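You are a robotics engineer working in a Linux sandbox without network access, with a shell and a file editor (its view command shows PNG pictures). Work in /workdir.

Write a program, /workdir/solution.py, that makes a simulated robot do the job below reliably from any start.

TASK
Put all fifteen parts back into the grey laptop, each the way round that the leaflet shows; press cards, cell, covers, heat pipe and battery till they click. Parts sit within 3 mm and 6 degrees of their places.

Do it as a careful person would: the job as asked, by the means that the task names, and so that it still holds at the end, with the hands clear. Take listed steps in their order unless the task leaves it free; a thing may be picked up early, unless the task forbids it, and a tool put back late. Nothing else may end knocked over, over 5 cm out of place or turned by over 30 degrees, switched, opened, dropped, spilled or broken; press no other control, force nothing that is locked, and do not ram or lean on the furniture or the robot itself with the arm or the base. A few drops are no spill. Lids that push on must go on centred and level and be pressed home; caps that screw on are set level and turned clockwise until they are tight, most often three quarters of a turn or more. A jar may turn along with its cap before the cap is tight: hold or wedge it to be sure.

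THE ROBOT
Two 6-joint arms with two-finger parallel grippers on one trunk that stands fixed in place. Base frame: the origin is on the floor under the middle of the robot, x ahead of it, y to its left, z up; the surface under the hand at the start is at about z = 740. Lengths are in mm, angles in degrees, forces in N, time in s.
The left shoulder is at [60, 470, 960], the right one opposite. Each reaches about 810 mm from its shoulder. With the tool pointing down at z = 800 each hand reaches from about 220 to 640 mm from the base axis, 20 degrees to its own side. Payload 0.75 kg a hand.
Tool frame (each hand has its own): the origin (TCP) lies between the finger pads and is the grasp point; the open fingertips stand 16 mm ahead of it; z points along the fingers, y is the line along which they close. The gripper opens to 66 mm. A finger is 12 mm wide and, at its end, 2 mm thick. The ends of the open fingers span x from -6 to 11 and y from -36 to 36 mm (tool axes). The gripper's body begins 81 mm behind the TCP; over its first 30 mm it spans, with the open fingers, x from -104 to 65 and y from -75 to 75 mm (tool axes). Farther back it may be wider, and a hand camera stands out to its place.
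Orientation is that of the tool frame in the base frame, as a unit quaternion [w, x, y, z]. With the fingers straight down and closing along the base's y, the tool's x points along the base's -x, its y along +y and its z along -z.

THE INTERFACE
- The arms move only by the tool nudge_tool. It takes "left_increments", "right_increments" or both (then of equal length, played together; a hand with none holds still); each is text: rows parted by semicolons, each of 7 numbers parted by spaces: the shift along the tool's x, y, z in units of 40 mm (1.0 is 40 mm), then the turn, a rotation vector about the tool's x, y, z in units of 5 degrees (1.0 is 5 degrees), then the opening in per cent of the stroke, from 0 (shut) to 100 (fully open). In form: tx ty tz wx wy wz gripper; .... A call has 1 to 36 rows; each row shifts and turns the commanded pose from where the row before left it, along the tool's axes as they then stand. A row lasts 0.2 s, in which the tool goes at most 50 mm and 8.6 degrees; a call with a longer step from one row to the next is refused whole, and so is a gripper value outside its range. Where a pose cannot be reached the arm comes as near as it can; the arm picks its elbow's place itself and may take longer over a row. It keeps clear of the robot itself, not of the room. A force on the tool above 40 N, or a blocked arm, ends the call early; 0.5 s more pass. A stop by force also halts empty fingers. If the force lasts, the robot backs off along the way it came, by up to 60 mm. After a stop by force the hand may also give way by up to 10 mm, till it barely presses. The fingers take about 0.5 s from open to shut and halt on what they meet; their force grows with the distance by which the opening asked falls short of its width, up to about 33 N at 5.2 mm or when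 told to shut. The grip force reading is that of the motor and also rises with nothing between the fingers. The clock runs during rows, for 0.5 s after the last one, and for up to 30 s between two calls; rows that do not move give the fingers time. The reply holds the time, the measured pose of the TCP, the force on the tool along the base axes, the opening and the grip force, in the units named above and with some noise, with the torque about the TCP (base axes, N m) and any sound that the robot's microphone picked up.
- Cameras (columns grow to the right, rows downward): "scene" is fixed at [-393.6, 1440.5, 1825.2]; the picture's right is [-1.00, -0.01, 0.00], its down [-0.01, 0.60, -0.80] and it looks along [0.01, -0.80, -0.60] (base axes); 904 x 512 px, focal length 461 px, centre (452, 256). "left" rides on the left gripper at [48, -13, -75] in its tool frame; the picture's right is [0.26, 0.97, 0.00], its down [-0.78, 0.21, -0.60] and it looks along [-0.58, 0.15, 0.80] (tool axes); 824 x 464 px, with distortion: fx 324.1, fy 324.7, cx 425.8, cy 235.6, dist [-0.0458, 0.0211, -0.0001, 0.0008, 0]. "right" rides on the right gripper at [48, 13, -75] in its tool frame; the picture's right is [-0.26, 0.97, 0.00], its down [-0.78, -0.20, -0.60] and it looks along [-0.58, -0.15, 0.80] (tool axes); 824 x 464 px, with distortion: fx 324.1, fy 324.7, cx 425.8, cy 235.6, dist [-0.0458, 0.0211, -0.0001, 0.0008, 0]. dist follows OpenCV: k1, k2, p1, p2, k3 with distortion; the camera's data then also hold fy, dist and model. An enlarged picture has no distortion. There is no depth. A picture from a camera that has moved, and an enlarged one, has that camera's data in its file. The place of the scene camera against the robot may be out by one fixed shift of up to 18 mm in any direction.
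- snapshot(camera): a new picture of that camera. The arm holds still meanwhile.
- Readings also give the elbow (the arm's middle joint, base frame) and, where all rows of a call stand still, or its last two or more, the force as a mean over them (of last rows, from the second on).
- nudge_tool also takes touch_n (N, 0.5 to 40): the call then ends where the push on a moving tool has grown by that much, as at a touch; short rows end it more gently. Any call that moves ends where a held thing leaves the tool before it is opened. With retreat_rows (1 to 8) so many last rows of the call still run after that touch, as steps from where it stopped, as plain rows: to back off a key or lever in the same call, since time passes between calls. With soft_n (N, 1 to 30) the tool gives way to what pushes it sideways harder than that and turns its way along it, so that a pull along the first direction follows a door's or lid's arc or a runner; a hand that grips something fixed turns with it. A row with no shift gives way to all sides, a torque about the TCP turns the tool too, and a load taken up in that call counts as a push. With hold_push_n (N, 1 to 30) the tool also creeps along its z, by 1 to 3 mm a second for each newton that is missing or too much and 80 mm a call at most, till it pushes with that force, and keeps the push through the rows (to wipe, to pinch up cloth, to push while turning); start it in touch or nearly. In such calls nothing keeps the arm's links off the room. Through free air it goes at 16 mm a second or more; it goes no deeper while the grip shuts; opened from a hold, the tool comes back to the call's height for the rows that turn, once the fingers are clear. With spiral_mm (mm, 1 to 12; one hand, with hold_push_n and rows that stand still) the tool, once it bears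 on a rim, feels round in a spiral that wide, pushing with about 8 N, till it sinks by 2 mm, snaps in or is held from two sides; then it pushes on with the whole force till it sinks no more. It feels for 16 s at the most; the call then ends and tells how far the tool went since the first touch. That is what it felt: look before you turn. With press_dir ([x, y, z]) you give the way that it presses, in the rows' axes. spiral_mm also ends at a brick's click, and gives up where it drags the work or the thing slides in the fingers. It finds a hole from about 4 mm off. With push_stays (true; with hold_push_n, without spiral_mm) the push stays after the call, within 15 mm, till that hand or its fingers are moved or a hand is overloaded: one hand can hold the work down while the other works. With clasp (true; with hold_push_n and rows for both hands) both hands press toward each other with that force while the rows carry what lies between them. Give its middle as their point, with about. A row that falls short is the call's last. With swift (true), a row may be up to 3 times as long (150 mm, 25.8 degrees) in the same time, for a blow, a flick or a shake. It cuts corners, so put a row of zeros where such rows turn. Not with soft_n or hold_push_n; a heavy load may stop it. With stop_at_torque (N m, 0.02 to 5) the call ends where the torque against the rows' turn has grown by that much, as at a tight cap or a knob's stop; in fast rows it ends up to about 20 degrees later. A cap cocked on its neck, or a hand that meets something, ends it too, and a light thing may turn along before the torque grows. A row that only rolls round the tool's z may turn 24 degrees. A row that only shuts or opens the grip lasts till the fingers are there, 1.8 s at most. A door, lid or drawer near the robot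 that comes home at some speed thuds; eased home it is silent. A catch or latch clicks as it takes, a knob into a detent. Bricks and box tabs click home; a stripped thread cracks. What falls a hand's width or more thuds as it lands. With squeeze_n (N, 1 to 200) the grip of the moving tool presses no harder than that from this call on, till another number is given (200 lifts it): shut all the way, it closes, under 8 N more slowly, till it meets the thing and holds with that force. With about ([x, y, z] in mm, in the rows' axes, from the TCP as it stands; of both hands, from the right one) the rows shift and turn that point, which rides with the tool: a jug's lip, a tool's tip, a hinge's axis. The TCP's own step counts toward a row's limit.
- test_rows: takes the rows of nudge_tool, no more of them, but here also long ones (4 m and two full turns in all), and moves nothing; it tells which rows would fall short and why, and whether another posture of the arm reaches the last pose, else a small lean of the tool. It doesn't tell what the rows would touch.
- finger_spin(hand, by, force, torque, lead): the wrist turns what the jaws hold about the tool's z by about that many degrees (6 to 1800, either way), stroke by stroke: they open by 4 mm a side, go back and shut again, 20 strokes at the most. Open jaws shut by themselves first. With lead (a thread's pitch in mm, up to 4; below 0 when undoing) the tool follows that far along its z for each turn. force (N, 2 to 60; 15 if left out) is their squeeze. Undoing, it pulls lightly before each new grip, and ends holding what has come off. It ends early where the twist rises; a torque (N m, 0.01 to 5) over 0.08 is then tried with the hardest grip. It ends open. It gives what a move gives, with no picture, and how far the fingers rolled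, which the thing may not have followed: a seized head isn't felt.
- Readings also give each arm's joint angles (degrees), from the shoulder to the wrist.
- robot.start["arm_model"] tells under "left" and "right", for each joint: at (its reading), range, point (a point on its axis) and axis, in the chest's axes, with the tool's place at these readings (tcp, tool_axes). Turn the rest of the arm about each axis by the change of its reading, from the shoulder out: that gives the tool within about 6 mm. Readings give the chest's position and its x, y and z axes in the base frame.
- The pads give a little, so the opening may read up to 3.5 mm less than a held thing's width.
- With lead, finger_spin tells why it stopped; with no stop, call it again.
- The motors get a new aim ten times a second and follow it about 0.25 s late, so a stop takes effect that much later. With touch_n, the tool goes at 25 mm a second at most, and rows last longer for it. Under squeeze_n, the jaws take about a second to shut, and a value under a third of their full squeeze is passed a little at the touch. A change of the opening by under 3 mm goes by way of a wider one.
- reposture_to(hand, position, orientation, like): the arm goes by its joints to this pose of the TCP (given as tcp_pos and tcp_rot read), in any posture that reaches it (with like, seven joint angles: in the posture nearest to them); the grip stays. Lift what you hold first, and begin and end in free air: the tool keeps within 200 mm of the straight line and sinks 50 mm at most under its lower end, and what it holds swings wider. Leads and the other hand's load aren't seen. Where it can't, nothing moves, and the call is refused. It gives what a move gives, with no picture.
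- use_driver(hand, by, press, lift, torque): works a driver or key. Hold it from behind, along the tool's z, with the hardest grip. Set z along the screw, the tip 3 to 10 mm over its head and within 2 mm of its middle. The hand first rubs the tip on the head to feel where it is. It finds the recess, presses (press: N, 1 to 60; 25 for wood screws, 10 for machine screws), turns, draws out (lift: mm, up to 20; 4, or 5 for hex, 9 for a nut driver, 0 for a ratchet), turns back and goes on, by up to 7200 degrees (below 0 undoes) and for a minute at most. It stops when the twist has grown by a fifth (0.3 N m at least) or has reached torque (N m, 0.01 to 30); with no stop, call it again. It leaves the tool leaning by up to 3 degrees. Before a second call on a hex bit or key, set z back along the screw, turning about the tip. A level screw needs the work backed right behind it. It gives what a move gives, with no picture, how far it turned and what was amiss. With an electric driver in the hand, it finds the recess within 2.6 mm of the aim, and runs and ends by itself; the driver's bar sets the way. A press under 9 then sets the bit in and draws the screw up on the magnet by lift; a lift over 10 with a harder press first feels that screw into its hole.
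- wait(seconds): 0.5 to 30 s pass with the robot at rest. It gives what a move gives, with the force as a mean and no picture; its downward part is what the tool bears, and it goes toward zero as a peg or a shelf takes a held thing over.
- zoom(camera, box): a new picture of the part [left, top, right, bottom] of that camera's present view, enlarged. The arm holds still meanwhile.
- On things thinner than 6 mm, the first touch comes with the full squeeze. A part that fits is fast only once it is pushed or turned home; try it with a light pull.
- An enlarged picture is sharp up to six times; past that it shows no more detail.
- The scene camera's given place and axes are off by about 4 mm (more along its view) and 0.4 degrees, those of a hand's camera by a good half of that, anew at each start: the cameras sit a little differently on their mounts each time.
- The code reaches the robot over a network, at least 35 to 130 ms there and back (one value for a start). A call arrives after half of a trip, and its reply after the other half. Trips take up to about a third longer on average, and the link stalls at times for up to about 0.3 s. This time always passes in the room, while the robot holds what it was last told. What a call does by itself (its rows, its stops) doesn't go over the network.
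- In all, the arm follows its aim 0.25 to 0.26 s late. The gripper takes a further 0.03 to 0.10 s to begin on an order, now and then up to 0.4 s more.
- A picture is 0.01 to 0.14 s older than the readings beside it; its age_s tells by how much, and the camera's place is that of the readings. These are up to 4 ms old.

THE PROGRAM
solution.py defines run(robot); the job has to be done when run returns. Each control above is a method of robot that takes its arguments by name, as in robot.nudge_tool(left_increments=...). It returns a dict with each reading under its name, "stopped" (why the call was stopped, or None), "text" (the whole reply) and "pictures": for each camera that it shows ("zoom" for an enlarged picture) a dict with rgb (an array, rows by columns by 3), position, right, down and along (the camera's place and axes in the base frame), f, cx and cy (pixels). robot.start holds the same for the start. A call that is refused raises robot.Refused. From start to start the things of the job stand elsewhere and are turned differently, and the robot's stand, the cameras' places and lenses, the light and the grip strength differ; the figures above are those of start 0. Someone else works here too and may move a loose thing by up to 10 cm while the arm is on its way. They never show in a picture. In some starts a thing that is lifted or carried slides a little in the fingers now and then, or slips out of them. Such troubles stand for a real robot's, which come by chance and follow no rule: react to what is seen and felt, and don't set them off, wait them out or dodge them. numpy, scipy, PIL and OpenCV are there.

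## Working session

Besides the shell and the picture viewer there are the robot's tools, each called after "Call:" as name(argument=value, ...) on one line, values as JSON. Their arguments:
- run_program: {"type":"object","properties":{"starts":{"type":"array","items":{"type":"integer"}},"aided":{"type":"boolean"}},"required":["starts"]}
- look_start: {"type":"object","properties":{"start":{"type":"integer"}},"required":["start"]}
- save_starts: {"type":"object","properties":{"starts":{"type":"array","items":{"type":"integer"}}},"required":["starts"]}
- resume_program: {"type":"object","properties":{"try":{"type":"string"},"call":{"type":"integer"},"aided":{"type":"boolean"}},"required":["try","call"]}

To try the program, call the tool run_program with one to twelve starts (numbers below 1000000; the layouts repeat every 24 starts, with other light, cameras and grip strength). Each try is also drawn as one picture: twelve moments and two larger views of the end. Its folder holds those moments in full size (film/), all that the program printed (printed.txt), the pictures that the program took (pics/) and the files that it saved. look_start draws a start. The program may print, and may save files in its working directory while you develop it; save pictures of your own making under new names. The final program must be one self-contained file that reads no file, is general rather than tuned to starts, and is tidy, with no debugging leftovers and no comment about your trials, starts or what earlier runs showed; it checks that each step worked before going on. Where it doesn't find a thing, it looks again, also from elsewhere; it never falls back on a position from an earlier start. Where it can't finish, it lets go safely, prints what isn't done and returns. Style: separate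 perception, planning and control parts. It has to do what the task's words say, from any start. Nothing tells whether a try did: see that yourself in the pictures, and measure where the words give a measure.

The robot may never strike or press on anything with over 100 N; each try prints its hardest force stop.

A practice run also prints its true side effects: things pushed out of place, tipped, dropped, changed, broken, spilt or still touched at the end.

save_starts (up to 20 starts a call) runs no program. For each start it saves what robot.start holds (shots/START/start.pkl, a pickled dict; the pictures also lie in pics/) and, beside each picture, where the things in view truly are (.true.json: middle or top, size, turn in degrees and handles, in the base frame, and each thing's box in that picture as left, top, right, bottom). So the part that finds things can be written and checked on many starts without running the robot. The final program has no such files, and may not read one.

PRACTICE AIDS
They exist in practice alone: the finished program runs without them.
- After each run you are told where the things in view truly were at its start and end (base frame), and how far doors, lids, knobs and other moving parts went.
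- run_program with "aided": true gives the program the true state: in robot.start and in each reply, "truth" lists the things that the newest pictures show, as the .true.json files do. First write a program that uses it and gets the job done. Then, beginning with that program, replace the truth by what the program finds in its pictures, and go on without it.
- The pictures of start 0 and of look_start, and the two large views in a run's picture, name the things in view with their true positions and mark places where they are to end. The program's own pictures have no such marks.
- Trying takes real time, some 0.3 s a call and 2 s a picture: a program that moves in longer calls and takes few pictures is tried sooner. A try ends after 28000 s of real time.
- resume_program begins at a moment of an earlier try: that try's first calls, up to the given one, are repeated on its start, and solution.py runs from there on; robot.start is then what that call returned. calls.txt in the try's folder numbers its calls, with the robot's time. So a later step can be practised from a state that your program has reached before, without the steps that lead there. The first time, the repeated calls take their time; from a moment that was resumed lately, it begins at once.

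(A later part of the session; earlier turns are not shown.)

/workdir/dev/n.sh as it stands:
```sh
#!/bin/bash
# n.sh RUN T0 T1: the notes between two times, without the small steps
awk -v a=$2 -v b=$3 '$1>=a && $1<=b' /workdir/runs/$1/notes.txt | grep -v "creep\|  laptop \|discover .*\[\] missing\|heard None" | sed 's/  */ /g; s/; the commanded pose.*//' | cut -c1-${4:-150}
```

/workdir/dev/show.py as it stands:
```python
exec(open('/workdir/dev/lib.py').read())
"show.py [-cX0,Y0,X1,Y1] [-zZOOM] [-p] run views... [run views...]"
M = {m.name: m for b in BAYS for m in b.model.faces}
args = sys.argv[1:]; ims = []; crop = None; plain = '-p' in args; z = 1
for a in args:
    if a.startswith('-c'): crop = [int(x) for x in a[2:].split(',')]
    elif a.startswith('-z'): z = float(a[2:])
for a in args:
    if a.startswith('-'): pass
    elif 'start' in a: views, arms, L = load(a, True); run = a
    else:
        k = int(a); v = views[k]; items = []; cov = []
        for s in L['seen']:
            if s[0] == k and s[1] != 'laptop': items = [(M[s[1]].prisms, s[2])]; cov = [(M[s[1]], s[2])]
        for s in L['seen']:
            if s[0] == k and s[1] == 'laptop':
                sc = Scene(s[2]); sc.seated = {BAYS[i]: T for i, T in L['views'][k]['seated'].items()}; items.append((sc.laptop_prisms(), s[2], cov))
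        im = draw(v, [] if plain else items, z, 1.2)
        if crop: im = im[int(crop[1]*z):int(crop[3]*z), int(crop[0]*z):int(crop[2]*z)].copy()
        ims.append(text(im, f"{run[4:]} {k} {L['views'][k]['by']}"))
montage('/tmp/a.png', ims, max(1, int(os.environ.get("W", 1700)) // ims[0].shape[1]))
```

Call:
run_program(starts=[48,50,52,54,56,58,59,61,63,64,67,69], aided=true)

```text
start 48: the program ran to its end; ended at 1152 s after 686 calls; force stops 1, the hardest at 40 N; side effects: none; picture: runs/028_start48/film.png
truly, at the start (base frame, mm): laptop touchpad middle [382.0, 434.0, 754.0], turned -91.0 degrees; laptop speaker middle [296.0, 396.0, 750.0], turned 62.0 degrees; laptop speaker middle [657.0, -291.0, 745.0], turned -160.0 degrees; cooling fan middle [700.0, 305.0, 744.0], turned 60.0 degrees; cooling fan middle [536.0, -216.0, 749.0], turned -114.0 degrees; green memory module middle [373.0, -243.0, 754.0], turned -85.0 degrees; green memory module middle [378.0, -347.0, 754.0], turned -89.0 degrees; black drive card middle [462.0, 435.0, 754.0], turned -89.0 degrees; white wireless card middle [527.0, 296.0, 754.0], turned -91.0 degrees; clock cell middle [528.0, 361.0, 754.0], turned -91.0 degrees; red port board middle [533.0, -288.0, 756.0], turned -84.0 degrees; copper heat pipe middle [266.0, -1.0, 754.0], turned -86.0 degrees; blue heat spreader middle [460.0, 322.0, 754.0], turned -93.0 degrees; perforated shield middle [268.0, -264.0, 749.0], turned 80.0 degrees; slim battery middle [306.0, 293.0, 749.0], turned 164.0 degrees; pipe rest middle [272.0, -1.0, 747.0], turned -86.0 degrees
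truly, at the end (base frame, mm): laptop touchpad middle [375.0, 30.0, 751.0], turned -90.0 degrees; laptop speaker middle [373.0, 166.0, 754.0], turned 90.0 degrees; laptop speaker middle [372.0, -106.0, 754.0], turned 90.0 degrees; cooling fan middle [511.0, 150.0, 753.0], turned -90.0 degrees; cooling fan middle [510.0, -90.0, 753.0], turned -90.0 degrees; black drive card middle [429.0, 134.0, 755.0], turned -90.0 degrees; white wireless card middle [429.0, -16.0, 755.0], turned -90.0 degrees; clock cell middle [429.0, 44.0, 755.0], turned -3.0 degrees; red port board middle [435.0, -111.0, 758.0], turned -90.0 degrees; copper heat pipe middle [529.0, 30.0, 755.0], turned -90.0 degrees; blue heat spreader middle [429.0, 138.0, 760.0], turned -90.0 degrees; perforated shield middle [473.0, 30.0, 755.0], turned -90.0 degrees; slim battery middle [375.0, 30.0, 759.0], turned -90.0 degrees; wide parts board middle [416.0, 378.0, 746.0], turned -91.0 degrees; narrow parts board middle [404.0, -296.0, 746.0], turned -88.0 degrees; touchpad bracket middle [365.0, -830.0, 756.0], turned -92.0 degrees
324 fan: there is no room to turn the fan over
764 shield: stopped in row 7 (right hand): the held thing left the tool; t
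804 shield: stopped in row 1 (right hand): the force on the tool passed it
1152 all fifteen parts are fitted

start 50: the program ran to its end; ended at 1365 s after 793 calls; force stops 0; side effects: none; picture: runs/028_start50/film.png
truly, at the start (base frame, mm): laptop touchpad middle [457.0, 340.0, 754.0], turned -91.0 degrees; laptop speaker middle [702.0, 227.0, 745.0], turned -92.0 degrees; laptop speaker middle [511.0, -511.0, 748.0], turned -98.0 degrees; cooling fan middle [432.0, 239.0, 749.0], turned -166.0 degrees; cooling fan middle [672.0, -315.0, 749.0], turned -47.0 degrees; green memory module middle [477.0, -342.0, 754.0], turned -86.0 degrees; green memory module middle [479.0, -446.0, 754.0], turned -90.0 degrees; black drive card middle [537.0, 341.0, 754.0], turned -89.0 degrees; white wireless card middle [600.0, 202.0, 754.0], turned -91.0 degrees; clock cell middle [602.0, 267.0, 754.0], turned -91.0 degrees; red port board middle [635.0, -390.0, 756.0], turned -85.0 degrees; copper heat pipe middle [357.0, -25.0, 754.0], turned -98.0 degrees; blue heat spreader middle [534.0, 228.0, 754.0], turned -93.0 degrees; perforated shield middle [387.0, -489.0, 749.0], turned -114.0 degrees; slim battery middle [339.0, 302.0, 749.0], turned 77.0 degrees; wide parts board middle [490.0, 284.0, 746.0], turned -91.0 degrees
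truly, at the end (base frame, mm): laptop touchpad middle [450.0, -65.0, 751.0], turned -89.0 degrees; laptop speaker middle [446.0, 71.0, 754.0], turned -89.0 degrees; laptop speaker middle [449.0, -201.0, 754.0], turned -89.0 degrees; cooling fan middle [585.0, 57.0, 753.0], turned -89.0 degrees; cooling fan middle [587.0, -184.0, 753.0], turned -89.0 degrees; black drive card middle [503.0, 40.0, 755.0], turned -89.0 degrees; white wireless card middle [505.0, -110.0, 755.0], turned -90.0 degrees; clock cell middle [504.0, -50.0, 755.0], turned -99.0 degrees; red port board middle [512.0, -205.0, 758.0], turned -89.0 degrees; copper heat pipe middle [604.0, -63.0, 755.0], turned -90.0 degrees; blue heat spreader middle [503.0, 44.0, 760.0], turned -89.0 degrees; perforated shield middle [548.0, -64.0, 755.0], turned -89.0 degrees; slim battery middle [450.0, -65.0, 759.0], turned -89.0 degrees; narrow parts board middle [510.0, -393.0, 746.0], turned -88.0 degrees; folded blue t-shirt middle [525.0, 743.0, 769.0], turned -89.0 degrees; folded grey t-shirt middle [521.0, 733.0, 749.0], turned -91.0 degrees
187 speaker: there is no room to turn the speaker over
279 touchpad: the upturned touchpad is no longer where it was
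1365 all fifteen parts are fitted

start 52: the program ran to its end; ended at 1208 s after 745 calls; force stops 0; side effects: none; picture: runs/028_start52/film.png
truly, at the start (base frame, mm): laptop touchpad middle [495.0, 434.0, 754.0], turned -88.0 degrees; laptop speaker middle [744.0, 447.0, 745.0], turned 139.0 degrees; laptop speaker middle [650.0, -430.0, 750.0], turned 73.0 degrees; cooling fan middle [511.0, 285.0, 749.0], turned -25.0 degrees; cooling fan middle [639.0, -326.0, 749.0], turned -176.0 degrees; green memory module middle [577.0, -279.0, 754.0], turned -84.0 degrees; green memory module middle [585.0, -383.0, 754.0], turned -88.0 degrees; black drive card middle [575.0, 440.0, 754.0], turned -86.0 degrees; white wireless card middle [647.0, 305.0, 754.0], turned -88.0 degrees; clock cell middle [644.0, 370.0, 754.0], turned -88.0 degrees; red port board middle [737.0, -319.0, 756.0], turned -83.0 degrees; copper heat pipe middle [406.0, 33.0, 754.0], turned -96.0 degrees; blue heat spreader middle [579.0, 327.0, 754.0], turned -90.0 degrees; perforated shield middle [468.0, -413.0, 749.0], turned 64.0 degrees; slim battery middle [412.0, 375.0, 749.0], turned -88.0 degrees; touchpad bracket middle [515.0, -830.0, 756.0], turned -92.0 degrees
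truly, at the end (base frame, mm): laptop touchpad middle [500.0, 56.0, 751.0], turned -91.0 degrees; laptop speaker middle [500.0, 191.0, 754.0], turned 89.0 degrees; laptop speaker middle [497.0, -80.0, 754.0], turned 90.0 degrees; cooling fan middle [638.0, 174.0, 753.0], turned -91.0 degrees; cooling fan middle [635.0, -66.0, 753.0], turned -91.0 degrees; black drive card middle [556.0, 159.0, 755.0], turned -91.0 degrees; white wireless card middle [554.0, 9.0, 755.0], turned -88.0 degrees; clock cell middle [555.0, 69.0, 755.0], turned -128.0 degrees; red port board middle [559.0, -86.0, 758.0], turned -91.0 degrees; copper heat pipe middle [655.0, 54.0, 755.0], turned -90.0 degrees; blue heat spreader middle [556.0, 163.0, 760.0], turned 89.0 degrees; perforated shield middle [599.0, 55.0, 755.0], turned -91.0 degrees; slim battery middle [501.0, 56.0, 759.0], turned -91.0 degrees; wide parts board middle [531.0, 380.0, 746.0], turned -88.0 degrees; touchpad bracket middle [515.0, -830.0, 756.0], turned -92.0 degrees; narrow parts board middle [613.0, -329.0, 746.0], turned -86.0 degrees
616 port board: the fingers missed the port board
1028 heat spreader: there is no room to turn the heat spreader over
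1208 all fifteen parts are fitted

start 54: the program ran to its end; ended at 1206 s after 716 calls; force stops 0; side effects: none; picture: runs/028_start54/film.png
truly, at the start (base frame, mm): laptop touchpad middle [362.0, 455.0, 754.0], turned -90.0 degrees; laptop speaker middle [628.0, 299.0, 745.0], turned -130.0 degrees; laptop speaker middle [588.0, -140.0, 745.0], turned -41.0 degrees; cooling fan middle [379.0, 299.0, 749.0], turned 101.0 degrees; cooling fan middle [483.0, -179.0, 749.0], turned 105.0 degrees; green memory module middle [344.0, -230.0, 754.0], turned -86.0 degrees; green memory module middle [348.0, -334.0, 754.0], turned -90.0 degrees; black drive card middle [442.0, 457.0, 754.0], turned -88.0 degrees; white wireless card middle [508.0, 319.0, 754.0], turned -90.0 degrees; clock cell middle [509.0, 384.0, 754.0], turned -90.0 degrees; red port board middle [503.0, -275.0, 756.0], turned -85.0 degrees; copper heat pipe middle [263.0, 45.0, 754.0], turned -91.0 degrees; blue heat spreader middle [441.0, 344.0, 754.0], turned -92.0 degrees; perforated shield middle [369.0, -429.0, 747.0], turned -16.0 degrees; slim battery middle [255.0, 354.0, 749.0], turned 96.0 degrees; touchpad bracket middle [365.0, -780.0, 756.0], turned -92.0 degrees
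truly, at the end (base frame, mm): laptop touchpad middle [375.0, 80.0, 751.0], turned -90.0 degrees; laptop speaker middle [372.0, 216.0, 754.0], turned 90.0 degrees; laptop speaker middle [372.0, -56.0, 754.0], turned -90.0 degrees; cooling fan middle [511.0, 200.0, 753.0], turned -90.0 degrees; cooling fan middle [510.0, -40.0, 753.0], turned -90.0 degrees; black drive card middle [429.0, 184.0, 755.0], turned -90.0 degrees; white wireless card middle [429.0, 34.0, 755.0], turned -90.0 degrees; clock cell middle [429.0, 94.0, 755.0], turned 40.0 degrees; red port board middle [624.0, -336.0, 744.0], turned 121.0 degrees; copper heat pipe middle [529.0, 80.0, 755.0], turned -90.0 degrees; blue heat spreader middle [429.0, 188.0, 760.0], turned -90.0 degrees; perforated shield middle [473.0, 80.0, 755.0], turned -90.0 degrees; slim battery middle [375.0, 80.0, 759.0], turned -90.0 degrees; wide parts board middle [397.0, 400.0, 746.0], turned -90.0 degrees; green touchpad middle [455.0, -780.0, 754.0], turned -87.0 degrees; touchpad bracket middle [365.0, -780.0, 756.0], turned -92.0 degrees
825 no port board is in sight
1195 no port board is in sight
1206 not fitted: port board

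start 56: the program ran to its end; ended at 984 s after 606 calls; force stops 0; side effects: none; picture: runs/028_start56/film.png
truly, at the start (base frame, mm): laptop touchpad middle [436.0, 409.0, 754.0], turned -88.0 degrees; laptop speaker middle [686.0, 184.0, 745.0], turned -88.0 degrees; laptop speaker middle [401.0, -494.0, 745.0], turned -73.0 degrees; cooling fan middle [312.0, 217.0, 748.0], turned 106.0 degrees; cooling fan middle [475.0, -248.0, 749.0], turned 88.0 degrees; green memory module middle [417.0, -287.0, 754.0], turned -89.0 degrees; green memory module middle [415.0, -391.0, 754.0], turned -93.0 degrees; black drive card middle [516.0, 415.0, 754.0], turned -86.0 degrees; white wireless card middle [588.0, 280.0, 754.0], turned -88.0 degrees; clock cell middle [585.0, 345.0, 754.0], turned -88.0 degrees; red port board middle [573.0, -341.0, 756.0], turned -88.0 degrees; copper heat pipe middle [312.0, -64.0, 754.0], turned -84.0 degrees; blue heat spreader middle [520.0, 303.0, 754.0], turned -90.0 degrees; perforated shield middle [306.0, -311.0, 749.0], turned -114.0 degrees; slim battery middle [330.0, 429.0, 749.0], turned 79.0 degrees; pipe rest middle [318.0, -63.0, 747.0], turned -84.0 degrees
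truly, at the end (base frame, mm): laptop touchpad middle [425.0, -20.0, 751.0], turned -90.0 degrees; laptop speaker middle [423.0, 116.0, 754.0], turned -90.0 degrees; laptop speaker middle [423.0, -156.0, 754.0], turned -90.0 degrees; cooling fan middle [561.0, 101.0, 753.0], turned -90.0 degrees; cooling fan middle [561.0, -140.0, 753.0], turned -90.0 degrees; black drive card middle [479.0, 84.0, 755.0], turned -90.0 degrees; white wireless card middle [479.0, -66.0, 755.0], turned -90.0 degrees; clock cell middle [479.0, -6.0, 755.0], turned 171.0 degrees; red port board middle [485.0, -161.0, 758.0], turned -90.0 degrees; copper heat pipe middle [579.0, -20.0, 755.0], turned -91.0 degrees; blue heat spreader middle [479.0, 88.0, 760.0], turned 89.0 degrees; perforated shield middle [523.0, -20.0, 755.0], turned 90.0 degrees; slim battery middle [425.0, -20.0, 759.0], turned -90.0 degrees; wide parts board middle [467.0, 355.0, 746.0], turned -87.0 degrees; narrow parts board middle [448.0, -339.0, 746.0], turned -91.0 degrees; folded blue t-shirt middle [475.0, 793.0, 769.0], turned -89.0 degrees
984 all fifteen parts are fitted

start 58: the program ran to its end; ended at 1432 s after 856 calls; force stops 2, the hardest at 42 N; side effects: none; picture: runs/028_start58/film.png
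truly, at the start (base frame, mm): laptop touchpad middle [425.0, 457.0, 754.0], turned -90.0 degrees; laptop speaker middle [737.0, 385.0, 745.0], turned 15.0 degrees; laptop speaker middle [579.0, -448.0, 745.0], turned 78.0 degrees; cooling fan middle [439.0, 315.0, 749.0], turned -162.0 degrees; cooling fan middle [275.0, -172.0, 749.0], turned -119.0 degrees; green memory module middle [406.0, -221.0, 754.0], turned -87.0 degrees; green memory module middle [408.0, -325.0, 754.0], turned -91.0 degrees; black drive card middle [505.0, 460.0, 754.0], turned -88.0 degrees; white wireless card middle [573.0, 323.0, 754.0], turned -90.0 degrees; clock cell middle [572.0, 388.0, 754.0], turned -90.0 degrees; red port board middle [564.0, -269.0, 756.0], turned -86.0 degrees; copper heat pipe middle [309.0, 52.0, 754.0], turned -85.0 degrees; blue heat spreader middle [505.0, 347.0, 754.0], turned -92.0 degrees; perforated shield middle [314.0, -325.0, 749.0], turned -72.0 degrees; slim battery middle [339.0, 478.0, 749.0], turned -97.0 degrees; pipe rest middle [315.0, 52.0, 747.0], turned -85.0 degrees
truly, at the end (base frame, mm): laptop touchpad middle [425.0, 30.0, 751.0], turned -90.0 degrees; laptop speaker middle [423.0, 166.0, 754.0], turned 90.0 degrees; laptop speaker middle [423.0, -106.0, 754.0], turned 90.0 degrees; cooling fan middle [562.0, 150.0, 753.0], turned -90.0 degrees; cooling fan middle [561.0, -90.0, 753.0], turned -90.0 degrees; black drive card middle [479.0, 134.0, 755.0], turned -90.0 degrees; white wireless card middle [479.0, -16.0, 755.0], turned -90.0 degrees; clock cell middle [479.0, 44.0, 755.0], turned 83.0 degrees; red port board middle [485.0, -111.0, 758.0], turned -90.0 degrees; copper heat pipe middle [579.0, 30.0, 755.0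], turned -89.0 degrees; blue heat spreader middle [494.0, 346.0, 756.0], turned -90.0 degrees; perforated shield middle [523.0, 30.0, 755.0], turned 90.0 degrees; slim battery middle [425.0, 30.0, 759.0], turned -90.0 degrees; wide parts board middle [458.0, 400.0, 746.0], turned -90.0 degrees; touchpad bracket middle [415.0, -830.0, 756.0], turned -92.0 degrees; narrow parts board middle [442.0, -270.0, 746.0], turned -88.0 degrees
410 memory module: there is no room to turn the memory module over
476 memory module: the fingers missed the memory module
561 memory module: the upturned memory module is no longer where it was
640 memory module: the fingers missed the memory module
862 wireless card: the wireless card is no longer where it was
1230 heat spreader: stopped in row 2 (left hand): the force on the tool pas
1246 heat spreader: the heat spreader is no longer where it was
1277 heat spreader: stopped in row 1 (left hand): the force on the tool pas
1292 no heat spreader is in sight
1420 no heat spreader is in sight
1432 not fitted: heat spreader

start 59: the program ran to its end; ended at 1055 s after 655 calls; force stops 0; side effects: none; picture: runs/028_start59/film.png
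truly, at the start (base frame, mm): laptop touchpad middle [410.0, 442.0, 754.0], turned -105.0 degrees; laptop speaker middle [564.0, 374.0, 750.0], turned 71.0 degrees; laptop speaker middle [223.0, -265.0, 748.0], turned -80.0 degrees; cooling fan middle [379.0, 326.0, 749.0], turned -101.0 degrees; cooling fan middle [605.0, -395.0, 744.0], turned -101.0 degrees; green memory module middle [368.0, -233.0, 754.0], turned -88.0 degrees; green memory module middle [368.0, -337.0, 754.0], turned -92.0 degrees; black drive card middle [488.0, 424.0, 754.0], turned -103.0 degrees; white wireless card middle [517.0, 273.0, 754.0], turned -105.0 degrees; clock cell middle [534.0, 336.0, 754.0], turned -105.0 degrees; red port board middle [525.0, -285.0, 756.0], turned -87.0 degrees; copper heat pipe middle [262.0, 43.0, 754.0], turned -83.0 degrees; blue heat spreader middle [459.0, 315.0, 754.0], turned -107.0 degrees; perforated shield middle [305.0, -248.0, 749.0], turned 86.0 degrees; slim battery middle [275.0, 375.0, 749.0], turned 78.0 degrees; wide parts board middle [430.0, 380.0, 746.0], turned -105.0 degrees
truly, at the end (base frame, mm): laptop touchpad middle [375.0, 30.0, 751.0], turned -90.0 degrees; laptop speaker middle [373.0, 166.0, 754.0], turned -90.0 degrees; laptop speaker middle [373.0, -106.0, 754.0], turned 90.0 degrees; cooling fan middle [511.0, 150.0, 753.0], turned -90.0 degrees; cooling fan middle [511.0, -90.0, 753.0], turned -90.0 degrees; black drive card middle [429.0, 134.0, 755.0], turned -90.0 degrees; white wireless card middle [429.0, -16.0, 755.0], turned -90.0 degrees; clock cell middle [429.0, 44.0, 755.0], turned 63.0 degrees; red port board middle [435.0, -111.0, 758.0], turned -90.0 degrees; copper heat pipe middle [529.0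, 30.0, 755.0], turned -91.0 degrees; blue heat spreader middle [429.0, 138.0, 760.0], turned -90.0 degrees; perforated shield middle [473.0, 30.0, 755.0], turned -90.0 degrees; slim battery middle [375.0, 30.0, 759.0], turned -90.0 degrees; wide parts board middle [430.0, 380.0, 746.0], turned -105.0 degrees; narrow parts board middle [400.0, -285.0, 746.0], turned -90.0 degrees; folded blue t-shirt middle [425.0, 843.0, 769.0], turned -89.0 degrees
232 fan: there is no room to turn the fan over
408 memory module: the upturned memory module is no longer where it was
1055 all fifteen parts are fitted

start 61: the program ran to its end; ended at 1432 s after 894 calls; force stops 0; side effects: none; picture: runs/028_start61/film.png
truly, at the start (base frame, mm): laptop touchpad middle [453.0, 506.0, 754.0], turned -90.0 degrees; laptop speaker middle [637.0, 632.0, 745.0], turned 19.0 degrees; laptop speaker middle [558.0, -276.0, 750.0], turned 158.0 degrees; cooling fan middle [448.0, 409.0, 749.0], turned 168.0 degrees; cooling fan middle [662.0, -313.0, 749.0], turned -86.0 degrees; green memory module middle [516.0, -140.0, 754.0], turned -92.0 degrees; green memory module middle [508.0, -244.0, 754.0], turned -96.0 degrees; black drive card middle [533.0, 509.0, 754.0], turned -88.0 degrees; white wireless card middle [599.0, 370.0, 754.0], turned -90.0 degrees; clock cell middle [599.0, 435.0, 754.0], turned -90.0 degrees; red port board middle [668.0, -204.0, 756.0], turned -91.0 degrees; copper heat pipe middle [349.0, 117.0, 754.0], turned -93.0 degrees; blue heat spreader middle [532.0, 396.0, 754.0], turned -92.0 degrees; perforated shield middle [435.0, -155.0, 749.0], turned 97.0 degrees; slim battery middle [346.0, 431.0, 749.0], turned 106.0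 degrees; pipe rest middle [355.0, 116.0, 747.0], turned -93.0 degrees
truly, at the end (base frame, mm): laptop touchpad middle [451.0, 157.0, 751.0], turned -91.0 degrees; laptop speaker middle [451.0, 293.0, 754.0], turned -91.0 degrees; laptop speaker middle [445.0, 20.0, 754.0], turned 89.0 degrees; cooling fan middle [589.0, 273.0, 753.0], turned -92.0 degrees; cooling fan middle [584.0, 34.0, 753.0], turned -91.0 degrees; black drive card middle [507.0, 259.0, 755.0], turned -91.0 degrees; white wireless card middle [504.0, 109.0, 755.0], turned -91.0 degrees; clock cell middle [505.0, 169.0, 755.0], turned -105.0 degrees; red port board middle [508.0, 14.0, 758.0], turned -91.0 degrees; copper heat pipe middle [605.0, 153.0, 755.0], turned -92.0 degrees; blue heat spreader middle [507.0, 263.0, 760.0], turned -91.0 degrees; perforated shield middle [549.0, 154.0, 755.0], turned 89.0 degrees; slim battery middle [451.0, 157.0, 759.0], turned -91.0 degrees; wide parts board middle [488.0, 449.0, 746.0], turned -90.0 degrees; touchpad bracket middle [465.0, -730.0, 756.0], turned -92.0 degrees; parts board middle [510.0, -730.0, 746.0], turned -90.0 degrees
439 fan: the fan is no longer where it was
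811 memory module: the fingers missed the memory module
1432 all fifteen parts are fitted

start 63: the program ran to its end; ended at 1161 s after 724 calls; force stops 0; side effects: none; picture: runs/028_start63/film.png
truly, at the start (base frame, mm): laptop touchpad middle [415.0, 460.0, 754.0], turned -90.0 degrees; laptop speaker middle [679.0, 346.0, 745.0], turned 78.0 degrees; laptop speaker middle [287.0, -264.0, 748.0], turned -143.0 degrees; cooling fan middle [399.0, 306.0, 749.0], turned -19.0 degrees; cooling fan middle [562.0, -165.0, 749.0], turned -124.0 degrees; green memory module middle [422.0, -227.0, 754.0], turned -77.0 degrees; black drive card middle [495.0, 463.0, 754.0], turned -88.0 degrees; white wireless card middle [562.0, 325.0, 754.0], turned -90.0 degrees; clock cell middle [562.0, 390.0, 754.0], turned -90.0 degrees; red port board middle [586.0, -247.0, 756.0], turned -76.0 degrees; copper heat pipe middle [314.0, 94.0, 754.0], turned -88.0 degrees; blue heat spreader middle [495.0, 350.0, 754.0], turned -92.0 degrees; perforated shield middle [586.0, -348.0, 749.0], turned 156.0 degrees; slim battery middle [282.0, 457.0, 748.0], turned -87.0 degrees; pipe rest middle [320.0, 94.0, 747.0], turned -88.0 degrees; grey laptop middle [498.0, 80.0, 750.0], turned -90.0 degrees
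truly, at the end (base frame, mm): laptop touchpad middle [425.0, 80.0, 751.0], turned -90.0 degrees; laptop speaker middle [422.0, 216.0, 754.0], turned -90.0 degrees; laptop speaker middle [423.0, -56.0, 754.0], turned 90.0 degrees; cooling fan middle [560.0, 200.0, 753.0], turned -90.0 degrees; cooling fan middle [561.0, -40.0, 753.0], turned -90.0 degrees; black drive card middle [478.0, 184.0, 755.0], turned -90.0 degrees; white wireless card middle [479.0, 34.0, 755.0], turned -90.0 degrees; clock cell middle [478.0, 94.0, 755.0], turned -130.0 degrees; red port board middle [485.0, -61.0, 758.0], turned -90.0 degrees; copper heat pipe middle [578.0, 80.0, 755.0], turned -90.0 degrees; blue heat spreader middle [478.0, 188.0, 760.0], turned -90.0 degrees; perforated shield middle [522.0, 80.0, 755.0], turned -90.0 degrees; slim battery middle [424.0, 80.0, 759.0], turned -90.0 degrees; wide parts board middle [449.0, 405.0, 746.0], turned -90.0 degrees; touchpad bracket middle [415.0, -780.0, 756.0], turned -92.0 degrees; parts board middle [460.0, -780.0, 746.0], turned -90.0 degrees
668 clock cell: stopped in row 4 (left hand): the held thing left the tool
978 heat spreader: there is no room to turn the heat spreader over
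1161 all fifteen parts are fitted

start 64: the program ran to its end; ended at 1017 s after 637 calls; force stops 0; side effects: none; picture: runs/028_start64/film.png
truly, at the start (base frame, mm): laptop touchpad middle [358.0, 402.0, 754.0], turned -88.0 degrees; laptop speaker middle [282.0, 515.0, 745.0], turned -57.0 degrees; laptop speaker middle [213.0, -217.0, 748.0], turned 158.0 degrees; cooling fan middle [696.0, 237.0, 744.0], turned 52.0 degrees; cooling fan middle [610.0, -224.0, 744.0], turned 169.0 degrees; green memory module middle [355.0, -242.0, 754.0], turned -88.0 degrees; green memory module middle [355.0, -346.0, 754.0], turned -92.0 degrees; black drive card middle [438.0, 408.0, 754.0], turned -86.0 degrees; white wireless card middle [510.0, 273.0, 754.0], turned -88.0 degrees; clock cell middle [507.0, 338.0, 754.0], turned -88.0 degrees; red port board middle [512.0, -295.0, 756.0], turned -87.0 degrees; copper heat pipe middle [255.0, 41.0, 754.0], turned -84.0 degrees; blue heat spreader middle [442.0, 295.0, 754.0], turned -90.0 degrees; perforated shield middle [264.0, -390.0, 749.0], turned -82.0 degrees; slim battery middle [275.0, 344.0, 749.0], turned -88.0 degrees; wide parts board middle [395.0, 348.0, 746.0], turned -88.0 degrees
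truly, at the end (base frame, mm): laptop touchpad middle [375.0, 30.0, 751.0], turned -90.0 degrees; laptop speaker middle [373.0, 166.0, 754.0], turned 90.0 degrees; laptop speaker middle [373.0, -106.0, 754.0], turned 90.0 degrees; cooling fan middle [511.0, 151.0, 753.0], turned -90.0 degrees; cooling fan middle [511.0, -90.0, 753.0], turned -90.0 degrees; black drive card middle [429.0, 134.0, 755.0], turned -90.0 degrees; white wireless card middle [429.0, -16.0, 755.0], turned -91.0 degrees; clock cell middle [429.0, 44.0, 755.0], turned 78.0 degrees; red port board middle [435.0, -111.0, 758.0], turned -90.0 degrees; copper heat pipe middle [529.0, 30.0, 755.0], turned -91.0 degrees; blue heat spreader middle [429.0, 138.0, 760.0], turned -91.0 degrees; perforated shield middle [473.0, 30.0, 755.0], turned -90.0 degrees; slim battery middle [375.0, 30.0, 759.0], turned -90.0 degrees; wide parts board middle [395.0, 348.0, 746.0], turned -88.0 degrees; narrow parts board middle [387.0, -294.0, 746.0], turned -90.0 degrees; folded blue t-shirt middle [425.0, 843.0, 769.0], turned -89.0 degrees
905 heat pipe: stopped in row 1 (right hand): the held thing left the tool
1017 all fifteen parts are fitted

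start 67: the program ran to its end; ended at 1182 s after 752 calls; force stops 0; side effects: none; picture: runs/028_start67/film.png
truly, at the start (base frame, mm): laptop touchpad middle [496.0, 466.0, 754.0], turned -101.0 degrees; laptop speaker middle [675.0, 168.0, 745.0], turned -164.0 degrees; laptop speaker middle [599.0, -167.0, 745.0], turned 89.0 degrees; cooling fan middle [474.0, 348.0, 749.0], turned -97.0 degrees; cooling fan middle [538.0, -472.0, 748.0], turned 122.0 degrees; green memory module middle [424.0, -267.0, 754.0], turned -100.0 degrees; green memory module middle [403.0, -369.0, 754.0], turned -104.0 degrees; black drive card middle [575.0, 454.0, 754.0], turned -99.0 degrees; white wireless card middle [616.0, 306.0, 754.0], turned -101.0 degrees; clock cell middle [628.0, 370.0, 754.0], turned -101.0 degrees; red port board middle [568.0, -349.0, 756.0], turned -99.0 degrees; copper heat pipe middle [307.0, 52.0, 754.0], turned -83.0 degrees; blue heat spreader middle [555.0, 343.0, 754.0], turned -103.0 degrees; perforated shield middle [322.0, -255.0, 749.0], turned -103.0 degrees; slim battery middle [402.0, 427.0, 749.0], turned -101.0 degrees; pipe rest middle [313.0, 53.0, 747.0], turned -83.0 degrees
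truly, at the end (base frame, mm): laptop touchpad middle [425.0, 31.0, 751.0], turned -90.0 degrees; laptop speaker middle [422.0, 166.0, 754.0], turned -90.0 degrees; laptop speaker middle [423.0, -106.0, 754.0], turned 90.0 degrees; cooling fan middle [560.0, 151.0, 753.0], turned -89.0 degrees; cooling fan middle [561.0, -90.0, 753.0], turned -90.0 degrees; black drive card middle [478.0, 134.0, 755.0], turned -90.0 degrees; white wireless card middle [479.0, -16.0, 755.0], turned -90.0 degrees; clock cell middle [479.0, 44.0, 755.0], turned 168.0 degrees; red port board middle [485.0, -111.0, 758.0], turned -90.0 degrees; copper heat pipe middle [579.0, 31.0, 755.0], turned -90.0 degrees; blue heat spreader middle [478.0, 138.0, 760.0], turned -90.0 degrees; perforated shield middle [523.0, 30.0, 755.0], turned -90.0 degrees; slim battery middle [425.0, 30.0, 759.0], turned -90.0 degrees; wide parts board middle [522.0, 405.0, 746.0], turned -100.0 degrees; narrow parts board middle [446.0, -324.0, 746.0], turned -102.0 degrees; touchpad bracket middle [415.0, -830.0, 756.0], turned -92.0 degrees
142 speaker: the speaker is no longer where it was
325 memory module: there is no room to turn the memory module over
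1182 all fifteen parts are fitted

start 69: the program ran to its end; ended at 1791 s after 998 calls; force stops 1, the hardest at 40 N; side effects: none; picture: runs/028_start69/film.png
truly, at the start (base frame, mm): laptop touchpad middle [434.0, 483.0, 754.0], turned -74.0 degrees; laptop speaker middle [618.0, 536.0, 750.0], turned -136.0 degrees; laptop speaker middle [497.0, -179.0, 750.0], turned 109.0 degrees; cooling fan middle [470.0, 391.0, 749.0], turned 46.0 degrees; cooling fan middle [691.0, -272.0, 744.0], turned 84.0 degrees; green memory module middle [418.0, -183.0, 754.0], turned -88.0 degrees; green memory module middle [418.0, -287.0, 754.0], turned -92.0 degrees; black drive card middle [510.0, 508.0, 754.0], turned -72.0 degrees; white wireless card middle [612.0, 393.0, 754.0], turned -74.0 degrees; clock cell middle [594.0, 455.0, 754.0], turned -74.0 degrees; red port board middle [575.0, -235.0, 756.0], turned -87.0 degrees; copper heat pipe middle [317.0, 66.0, 754.0], turned -95.0 degrees; blue heat spreader middle [541.0, 399.0, 754.0], turned -76.0 degrees; perforated shield middle [324.0, -192.0, 749.0], turned 52.0 degrees; slim battery middle [367.0, 407.0, 749.0], turned -74.0 degrees; pipe rest middle [323.0, 66.0, 747.0], turned -95.0 degrees
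truly, at the end (base frame, mm): laptop touchpad middle [425.0, 80.0, 751.0], turned -90.0 degrees; laptop speaker middle [423.0, 216.0, 754.0], turned -90.0 degrees; laptop speaker middle [422.0, -57.0, 754.0], turned -91.0 degrees; cooling fan middle [561.0, 200.0, 753.0], turned -90.0 degrees; cooling fan middle [560.0, -41.0, 753.0], turned -90.0 degrees; black drive card middle [479.0, 184.0, 755.0], turned -90.0 degrees; white wireless card middle [479.0, 34.0, 755.0], turned -90.0 degrees; clock cell middle [689.0, 520.0, 750.0], turned 171.0 degrees; red port board middle [485.0, -61.0, 758.0], turned -90.0 degrees; copper heat pipe middle [579.0, 80.0, 755.0], turned -90.0 degrees; blue heat spreader middle [743.0, 277.0, 771.0], turned 140.0 degrees; perforated shield middle [523.0, 80.0, 755.0], turned -90.0 degrees; slim battery middle [425.0, 80.0, 759.0], turned -90.0 degrees; wide parts board middle [483.0, 440.0, 746.0], turned -74.0 degrees; touchpad bracket middle [415.0, -780.0, 756.0], turned -92.0 degrees; parts board middle [460.0, -780.0, 746.0], turned -90.0 degrees
161 speaker: the speaker is no longer where it was
613 memory module: stopped in row 1 (right hand): the force on the tool pa
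996 clock cell: the fingers missed the clock cell
1020 clock cell: the clock cell is not where it should be
1045 clock cell: the clock cell is not where it should be
1065 clock cell: the clock cell is not where it should be
1091 clock cell: the clock cell is not where it should be
1107 no clock cell is in sight
1306 no heat spreader is in sight
1379 battery: stopped in row 15 (left hand): the held thing left the tool; 
1453 clock cell: the clock cell is not where it should be
1492 clock cell: the fingers missed the clock cell
1518 clock cell: the clock cell is no longer where it was
1583 clock cell: the clock cell is not where it should be
1640 clock cell: the clock cell is not where it should be
1706 clock cell: the clock cell is not where it should be
1742 clock cell: the clock cell is not where it should be
1759 no clock cell is in sight
1777 no heat spreader is in sight
1791 not fitted: clock cell, heat spreader
```

```bash
cd /workdir && python dev/spills.py 028 2>&1 | cut -c1-260; grep -h -A1 "SPILL upturned" runs/028_start*/notes.txt | grep release | awk '{print $10,$11,$12,$13,$14,$15}' | tr '\n' ';' | cut -c1-900
```

```text
fan   ok  d106h76:-48,9 U106h39:-26,1 d106h80:-30,-4 U106h39:-29,-1 d106h69:-49,-4 U106h44:-48,-5 d106h207:-143,100 U106h35:-25,7 d106h56:-34,-7 U106h37:-32,-5
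fan   BAD 
memory m   ok  d106h42:-30,-12 U106h49:-31,-9 d106h85:-59,-10 U106h53:-32,19 d106h48:-40,3 U106h61:-44,2 d106h41:-31,-6 U106h66:-28,-6 d106h51:-41,-2 U106h51:-39,-19 d106h43:-35,-7 U106h51:-35,-6 d106h77:-34,-2 U106h61:-32,11 d106h86:-50,0 U106h58:-39,14 d106h
memory m   BAD 
shield   ok  d106h82:-51,-1 U106h82:-55,9 d106h87:-68,-11 U106h82:-52,-4 d106h87:-61,6 U106h87:-76,10 d106h82:-78,-3 U106h82:-60,0 d106h82:-59,-12 U106h82:-60,-14 d106h82:-59,-4 U106h82:-53,1
shield   BAD U106h82:-82,6
battery   ok  d106h105:-72,1 U106h105:-79,-13 d106h100:-45,-8 U106h100:-39,-6
battery   BAD 
touchpad   ok  d106h50:-36,1 U106h58:-29,-7 d105h66:-38,24 U106h51:-36,4 d106h66:-61,0 U106h53:-21,-1
touchpad   BAD 
port boa   ok  d106h86:-29,-6 U106h31:-29,-5 d106h85:-30,-70 U106h34:-36,-24 d106h87:-38,6 U106h31:-29,8 d106h86:-31,0 U106h37:-29,-3
port boa   BAD 
wireless   ok  d106h76:-80,-11 U106h51:-21,5 d106h78:-15,1 U106h50:-19,1 d106h85:-18,3 U106h49:-17,3 d106h74:-14,-6 U106h48:-21,-4 d106h71:-41,9 U106h44:-22,3
wireless   BAD U106h51:11,20
speaker   ok  d106h87:-52,6 U106h41:-39,12 d106h76:-45,6 U106h39:-38,-5
speaker   BAD d106h66:24,7 d106h46:29,-10 d106h136:-97,115
clock ce   ok  d105h86:-20,7 U106h61:-18,5 d106h65:-13,9 U106h55:-14,9 d106h86:-9,-2 U106h55:-6,1 d104h89:-10,5 U106h54:-13,-6 d106h85:-14,3 U106h54:-18,4
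clock ce   BAD 
heat spr   ok  d106h82:-47,-4 U106h52:-51,16
heat spr   BAD d106h137:-9,42E
lowest 755 [-14.3, 2.7, 9.4] ;-72 lowest 756 [-13.7, -0.9, 8.8];-72 lowest 784 [-15.1, -2.0, 7.6];lowest 811 [-11.7, -2.5, 4.9] ;lowest 752 [-20.8, 6.9, 8.2] ;-67 lowest 756 [-12.8, -5.2, 7.3];lowest 750 [-12.7, 0.4, 6.9] ;-70 lowest 785 [-13.8, -0.6, 10.5];-68 lowest 761 [-7.3, -6.4, 6.0];-66 lowest 797 [-16.2, -6.5, 7.5];lowest 757 [-15.3, 0.8, 8.6] ;-71 lowest 754 [-11.9, -6.8, 7.1];-74 lowest 754 [-11.5, -5.7, 8.6];-68 lowest 756 [-15.3, -6.7, 8.0];lowest 755 [-12.1, -3.3, 8.7] ;lowest 758 [-15.7, 3.7, 8.9] ;lowest 750 [-9.0, 1.6, 7.8] ;lowest 799 [-19.7, 4.9, 6.3] ;lowest 755 [-14.8, -0.9, 8.7] ;-78 lowest 756 [-14.3, -5.6, 9.1];-68 lowest 754 [-9.5, -10.4, 7.9];lowest 756 [-11.9, -2.1, 8.1] ;-71 lowest 784 [-19.0, -6.1, 9.6];-85 lowest 754 [-13.0, 2.8, 9.9];-72 lowest 785 [-2.6, -0.8, 5.0];lowest 754 [-14.3, 0.1, 8.0] ;lowest 756 [-11.1, 0.3, 7.8] ;-68 lowest 751 [-12.1, 0.0, 7.2];
```

```bash
cd /workdir && echo 54; dev/n.sh 028_start54 690 830 | grep -v "sight\|inhand\|held gap" | tail -22; echo 58; dev/n.sh 028_start58 1150 1295 | tail -40; echo 69;  dev/n.sh 028_start69 940 1050 | tail -28
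```

```text
54
 714.5 #404 heard snap stopped None nudge_tool
 714.5 #404 landed [-0.04 -0.39 -0.19] [-0.47 0.46 0.39] latched
 717.6 #407 LIES memory module [ 0.01 -0.27 0.08] [-0.28 0.09 0.28] latched
 717.6 #407 == done 6
 717.6 #407 == bay 7 port board state 8
 717.6 #407 PICK port board [ 504. -281. 749.] right cost 0.0 pitch 14 spin 0 width 30 at [-2. 0. 0.]
 730.2 #418 FORCED flip port board
 730.2 #418 SPILL port board right at [ 640. -332. 827.] tilt 106 pitch -89 [ 29. 55. 94. -127. 72. 156.]
 739.0 #420 release at [ 641. -333. 825.] pitch -89 lowest 756 [-12.5, -6.4, 9.6]
 747.2 #424 TRUTH port board [([636.0, -256.0, 743.0], -148.0, 169)]
 757.3 #430 {'last_resort': True} discover [130, 131, 132, 133] 1 [('upturned port board', 638, -263, 32)] missing []
 757.3 #430 !! port board: FORCED flip
 757.3 #430 PICK upturned port board [ 638. -263. 740.] right cost 4.2 pitch 32 spin 0 width 30 at [-11. 0. 2.]
 767.8 #432 face 134 upturned port board True 0.008
 767.8 #432 PICK upturned port board [ 634. -263. 740.] right cost 0.9 pitch 38 spin 0 width 30 at [-11. 0. 2.]
 770.2 #434 face 135 upturned port board True 0.007
 778.4 #442 SPILL upturned port board right at [ 636. -378. 776.] tilt 106 pitch -69 [ 28. 53. 85. -91. 60. 134.]
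 786.9 #444 release at [ 631. -374. 785.] pitch -68 lowest 756 [-15.3, -6.7, 8.0]
 794.3 #448 TRUTH port board [([624.0, -336.0, 744.0], 121.0, 0)]
 825.0 #462 == FAILED 7
 825.0 #462 == bay 8 wireless card state 9
 825.0 #462 PICK wireless card [513. 317. 752.] left cost 0.0 pitch 14 spin 0 width 22 at [2. 0. 0.]
58
1185.8 #690 sight 210 1.00 612 [ 0.24 -0.92 3.37] [-0.05 -0.38 -0.13] at [ 723.2 -244.5 743.4] tilt 0.4
1187.6 #692 sight 211 1.00 483 [ 0.08 -0.39 -0.08] [-0.16 0.01 -0.03] at [ 723.3 -244.9 743.3] tilt 0.4
1190.1 #695 sight 212 1.00 453 [-0. -0.01 -0.02] [-0.05 0.03 -0.01] at [ 723.3 -244.9 743.3] tilt 0.4
1195.5 #700 inhand 213 1.00 378 [0.22 0.38 0.6 ] [-0.08 -0.32 0.14] at [ 723.4 -245.8 764.5] tilt 0.4
1195.5 #700 held gap 39.3 tip in part [[-51.2, -0.0, 2.0], [-43.0, -0.1, 7.8]] turn [ 0. 0.2 -0.2]
1199.9 #702 inhand 214 0.91 378 [-0.08 0.07 -0.08] [0.3 0.14 0.04] at [533.7 32.3 793.3] tilt 1.7
1199.9 #702 land at [ 0. 28.7 0. ] 0 standoff -1.8
1202.0 #704 inhand 215 0.95 378 [ 0.03 -0.04 0.02] [ 0.02 0.16 -0.01] at [529.2 33.9 760.5] tilt 0.5
1202.0 #704 off [ 2.54 -1.24 8.63] [-0.56 -0.21 0.67]
1206.7 #708 heard snap stopped None nudge_tool
1206.7 #708 landed [-0.21 -0.14 0.42] [-0.12 0.31 0.28] latched
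1209.5 #711 sight 216 1.00 527 [0.06 0.28 0.43] [-0.28 0.28 0.23] at [527.9 31.7 752.3] tilt 0.1
1209.5 #711 LIES shield [-0.69 0.08 0.72] [-0.27 0.39 -0.11] latched
1209.5 #711 == done 11
1209.5 #711 == bay 12 heat spreader state 13
1209.5 #711 PICK heat spreader [507. 350. 751.] left cost 0.0 pitch 14 spin 0 width 22 at [2. 0. 1.]
1218.2 #714 sight 217 0.89 721 [-16.59 2.86 -15.73] [ 1.2 1.21 -12.88] at [490.5 352.9 735.7] tilt 1.7
1221.6 #716 sight 218 0.92 707 [ 3.27 4.27 -5.66] [ 0.45 0.61 -0.27] at [493.8 357.2 739.3] tilt 0.8
1229.8 #723 !! heat spreader: stopped in row 2 (left hand): the force on the tool passed its limit at 40 N (the readings are from after the stop)
1235.7 #728 discover [219] 1 [('heat spreader', 496, 354, -104)] missing []
1235.7 #728 PICK heat spreader [496. 354. 740.] left cost 0.9 pitch 14 spin 0 width 22 at [2. 0. 1.]
1240.0 #730 sight 220 0.91 701 [-0.67 3.01 -6.27] [0.65 0.93 0.48] at [495.7 356.6 738.7] tilt 1.1
1240.0 #730 PICK heat spreader [496. 357. 741.] left cost 48.6 pitch -21 spin 24 width 22 at [-2. -0. 2.]
1246.3 #732 sight 221 0.65 695 [4.14 5.47 5.41] [12. 5.2 -0.39] at [499.8 362.1 750.4] tilt 13.1
1246.3 #732 sight 221 0.79 165 [ 4.2 -8.24 -3.68] [-0. 0.27 -1.92] at [499.9 348.4 741.3] tilt 0.3
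1246.3 #732 !! heat spreader: the heat spreader is no longer where it was
1254.0 #734 discover [222] 1 [('heat spreader', 496, 353, -104)] missing []
1254.0 #734 PICK heat spreader [496. 353. 740.] left cost 0.9 pitch 14 spin 0 width 22 at [2. 0. 1.]
1258.6 #736 sight 223 0.90 702 [-0.83 4.29 -6.12] [0.66 0.9 0.51] at [495.6 357. 738.9] tilt 1.1
1258.6 #736 PICK heat spreader [496. 357. 741.] left cost 53.7 pitch 14 spin 24 width 22 at [-8. 0. 1.]
1261.3 #738 sight 224 0.96 699 [-1.01 -1.53 -8.72] [0.56 0.74 0.15] at [494.6 355.4 736.3] tilt 0.9
1261.3 #738 PICK heat spreader [495. 355. 740.] left cost 46.0 pitch 21 spin 24 width 22 at [-7. 0. 2.]
1263.2 #740 sight 225 0.96 702 [ 0.82 -0.76 -5.74] [ 0.68 0.89 -0.11] at [495.4 354.7 739.3] tilt 1.1
1263.2 #740 PICK heat spreader [495. 355. 741.] left cost 53.7 pitch 14 spin 24 width 22 at [-8. 0. 1.]
1265.2 #742 sight 226 0.94 700 [-0.32 0.56 -6.75] [ 0.96 0.85 -0.01] at [495.1 355.2 738.3] tilt 1.3
1266.9 #744 sight 227 0.79 745 [-0.27 1.38 2.58] [0.58 1.17 0.03] at [494.8 356.6 740.8] tilt 2.5
1271.2 #747 sight 228 0.82 721 [ 0.87 -0.58 0.76] [ 0.34 1.01 -0.26] at [495.7 356. 741.6] tilt 3.6
1276.6 #752 !! heat spreader: stopped in row 1 (left hand): the force on the tool passed its limit at 42 N (the readings are from after the stop)
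1291.8 #763 !! no heat spreader is in sight
1291.8 #763 == FAILED 12
69
 953.2 #561 sight 162 0.94 63 [-0.29 -0.01 0.37] [-0.06 -0.03 0. ] at [459. 404.4 745.4] tilt 0.1
 953.2 #561 face 162 clock cell False 0.010
 953.2 #561 sight 162 0.94 63 [-0.29 -0.01 0.37] [-0.06 -0.03 0. ] at [459. 404.4 745.4] tilt 0.1
 953.2 #561 face 162 upturned clock cell True 0.010
 954.8 #563 sight 163 0.96 63 [-0.1 0.11 0.64] [-0.07 -0.01 0.71] at [458.9 404.5 746. ] tilt 0.1
 956.1 #565 sight 164 0.98 63 [ 0.43 0.23 -0.14] [-0.05 -0.01 0.68] at [459.4 404.7 745.9] tilt 0.2
 963.1 #572 inhand 165 0.97 35 [-1.28 -0.28 0.19] [ 0. -0.02 0.01] at [460.4 403.4 763.5] tilt 0.3
 963.1 #572 held gap 18.6 tip in part [[-1.9, 0.2, 1.9], [6.4, 0.2, 7.4]] turn [ 0. 1.2 -0. ]
 963.1 #572 SPILL upturned clock cell left at [710. 516. 796.] tilt 106 pitch -72 [ -14. 53. 87. 127. 42. -147.]
 974.2 #575 release at [705. 516. 792.] pitch -72 lowest 756 [-13.1, -2.1, 8.3]
 983.2 #579 TRUTH clock cell [([692.0, 518.0, 742.0], -101.0, 0)]
 983.2 #579 discover [166] 1 [('clock cell', 693, 519, -160)] missing []
 983.2 #579 PICK clock cell [693. 519. 749.] left cost 3.9 pitch 27 spin 330 width 20 at [-3. 0. 1.]
 987.4 #581 sight 167 1.00 63 [1.53 0.29 4.6 ] [ 0.01 -0.02 0. ] at [694.4 519.3 744.6] tilt 0.0
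 988.8 #583 sight 168 1.00 63 [ 0.46 -0.42 -0.96] [-0.01 -0.01 -0.4 ] at [694.9 518.8 743.6] tilt 0.0
 990.0 #585 sight 169 1.00 63 [-0.08 0.28 -0.17] [-0. 0. -0.04] at [694.8 519.1 743.5] tilt 0.0
 995.7 #590 !! clock cell: the fingers missed the clock cell
1009.2 #600 {'last_resort': True} discover [170, 171, 172, 173] 1 [('clock cell', 597, 461, -160)] missing []
1009.2 #600 PICK clock cell [597. 461. 749.] left cost 1.5 pitch 14 spin 90 width 20 at [-2. 0. 0.]
1018.1 #602 sight 174 0.67 63 [ 4.48 -3.6 -1.26] [-0.03 0.06 -0. ] at [601.2 457.8 747.2] tilt 0.1
1019.7 #604 sight 175 0.50 63 [-4.53 1.71 1.19] [0.02 0.05 0.97] at [596.7 459.5 748.4] tilt 0.1
1019.7 #604 !! clock cell: the clock cell is not where it should be
1035.0 #613 {'last_resort': True} discover [176, 177, 178, 179] 1 [('clock cell', 601, 458, -160)] missing []
1035.0 #613 PICK clock cell [601. 458. 750.] left cost 1.9 pitch 14 spin 240 width 20 at [-2. 0. 0.]
1040.4 #615 sight 180 0.57 63 [ 0.8 -1.95 -0.69] [ 0.06 0.03 -0. ] at [601.3 456.4 749.4] tilt 0.1
1042.0 #617 sight 181 0.55 63 [-3.57 3.45 -3.77] [0.09 0.05 1.9 ] at [597.8 459.8 745.6] tilt 0.2
1045.3 #621 sight 182 0.49 63 [-0.2 -1.64 1.43] [ 0.04 -0.03 0.7 ] at [597.6 458.2 747. ] tilt 0.2
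1045.3 #621 !! clock cell: the clock cell is not where it should be
```

```bash
cd /workdir && W=1300 python dev/show.py -c150,0,760,300 028_start58 217 218 220 224 226 227 && grep -n "heat spreader\|spreader" runs/028_start58/notes.txt | head -5 | cut -c1-420; grep "SPILL\|TRUTH\|STROKE" runs/028_start58/notes.txt | sed 's/  */ /g' | cut -c1-130 | tail -16
```

```text
3:  56.9 #32    discover [0, 1, 2, 3, 4, 8, 9, 10, 11] 1 [('heat pipe', 305, 54, -85)] missing ['speaker', 'touchpad', 'fan', 'memory module', 'port board', 'wireless card', 'clock cell', 'drive card', 'shield', 'heat spreader', 'battery']
4:  56.9 #32    discover [5, 6, 7, 12, 13, 14] 11 [('shield', 322, -321, -72), ('heat spreader', 507, 350, -92), ('memory module', 415, -320, -91), ('memory module', 412, -215, -87), ('battery', 339, 482, -97), ('touchpad', 425, 461, -90), ('fan', 441, 318, -162), ('speaker', 587, -447, -102), ('speaker', 742, 392, 15), ('port board', 572, -265, -85), ('fan', 281, -168, -119), ('drive card', 506, 464, -88), ('wireles
605:1209.5 #711 == bay 12 heat spreader state 13
606:1209.5 #711 PICK heat spreader [507. 350. 751.] left cost 0.0 pitch 14 spin 0 width 22 at [2. 0. 1.]
611:1229.8 #723 !! heat spreader: stopped in row 2 (left hand): the force on the tool passed its limit at 40 N (the readings are from after the stop); the commanded pose is now the measured one
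 521.1 #325 SPILL memory module right at [ 726. -414. 790.] tilt 106 pitch -69 [ 15. 56. 79. -119. 38. 139.]
 536.9 #331 TRUTH memory module [([523.0, 69.0, 755.0], -90.0, 0), ([687.0, -403.0, 742.0], 159.0, 180)]
 602.0 #363 SPILL upturned memory module right at [ 726. -394. 803.] tilt 106 pitch -78 [ 18. 57. 80. -126. 47. 146.]
 619.7 #369 TRUTH memory module [([523.0, 69.0, 755.0], -90.0, 0), ([684.0, -382.0, 742.0], 159.0, 0)]
 731.0 #442 SPILL port board right at [ 513. -319. 829.] tilt 106 pitch -88 [ 45. 53. 101. -95. 90. 154.]
 747.2 #448 TRUTH port board [([480.0, -299.0, 748.0], 140.0, 169)]
 785.7 #468 SPILL upturned port board right at [ 508. -323. 773.] tilt 106 pitch -68 [ 43. 53. 86. -66. 82. 139.]
 804.4 #475 TRUTH port board [([487.0, -302.0, 749.0], 124.0, 0)]
 886.6 #526 SPILL wireless card left at [417. 340. 820.] tilt 106 pitch -86 [ -12. 51. 103. 69. 96. -156.]
 911.2 #533 TRUTH wireless card [([419.0, 355.0, 747.0], 16.0, 180)]
 954.0 #553 SPILL upturned wireless card left at [417. 340. 792.] tilt 106 pitch -73 [ -11. 46. 105. 64. 85. -154.]
 976.4 #560 TRUTH wireless card [([419.0, 359.0, 747.0], -102.0, 0)]
1104.1 #658 SPILL shield right at [ 764. -209. 824.] tilt 106 pitch -74 [ 13. 57. 62. 110. 28. -121.]
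1124.0 #664 TRUTH shield [([703.0, -257.0, 744.0], 42.0, 180)]
1160.5 #681 SPILL upturned shield right at [ 764. -209. 824.] tilt 106 pitch -71 [ 13. 64. 54. 106. 26. -117.]
1180.8 #688 TRUTH shield [([717.0, -247.0, 744.0], 40.0, 0)]
```

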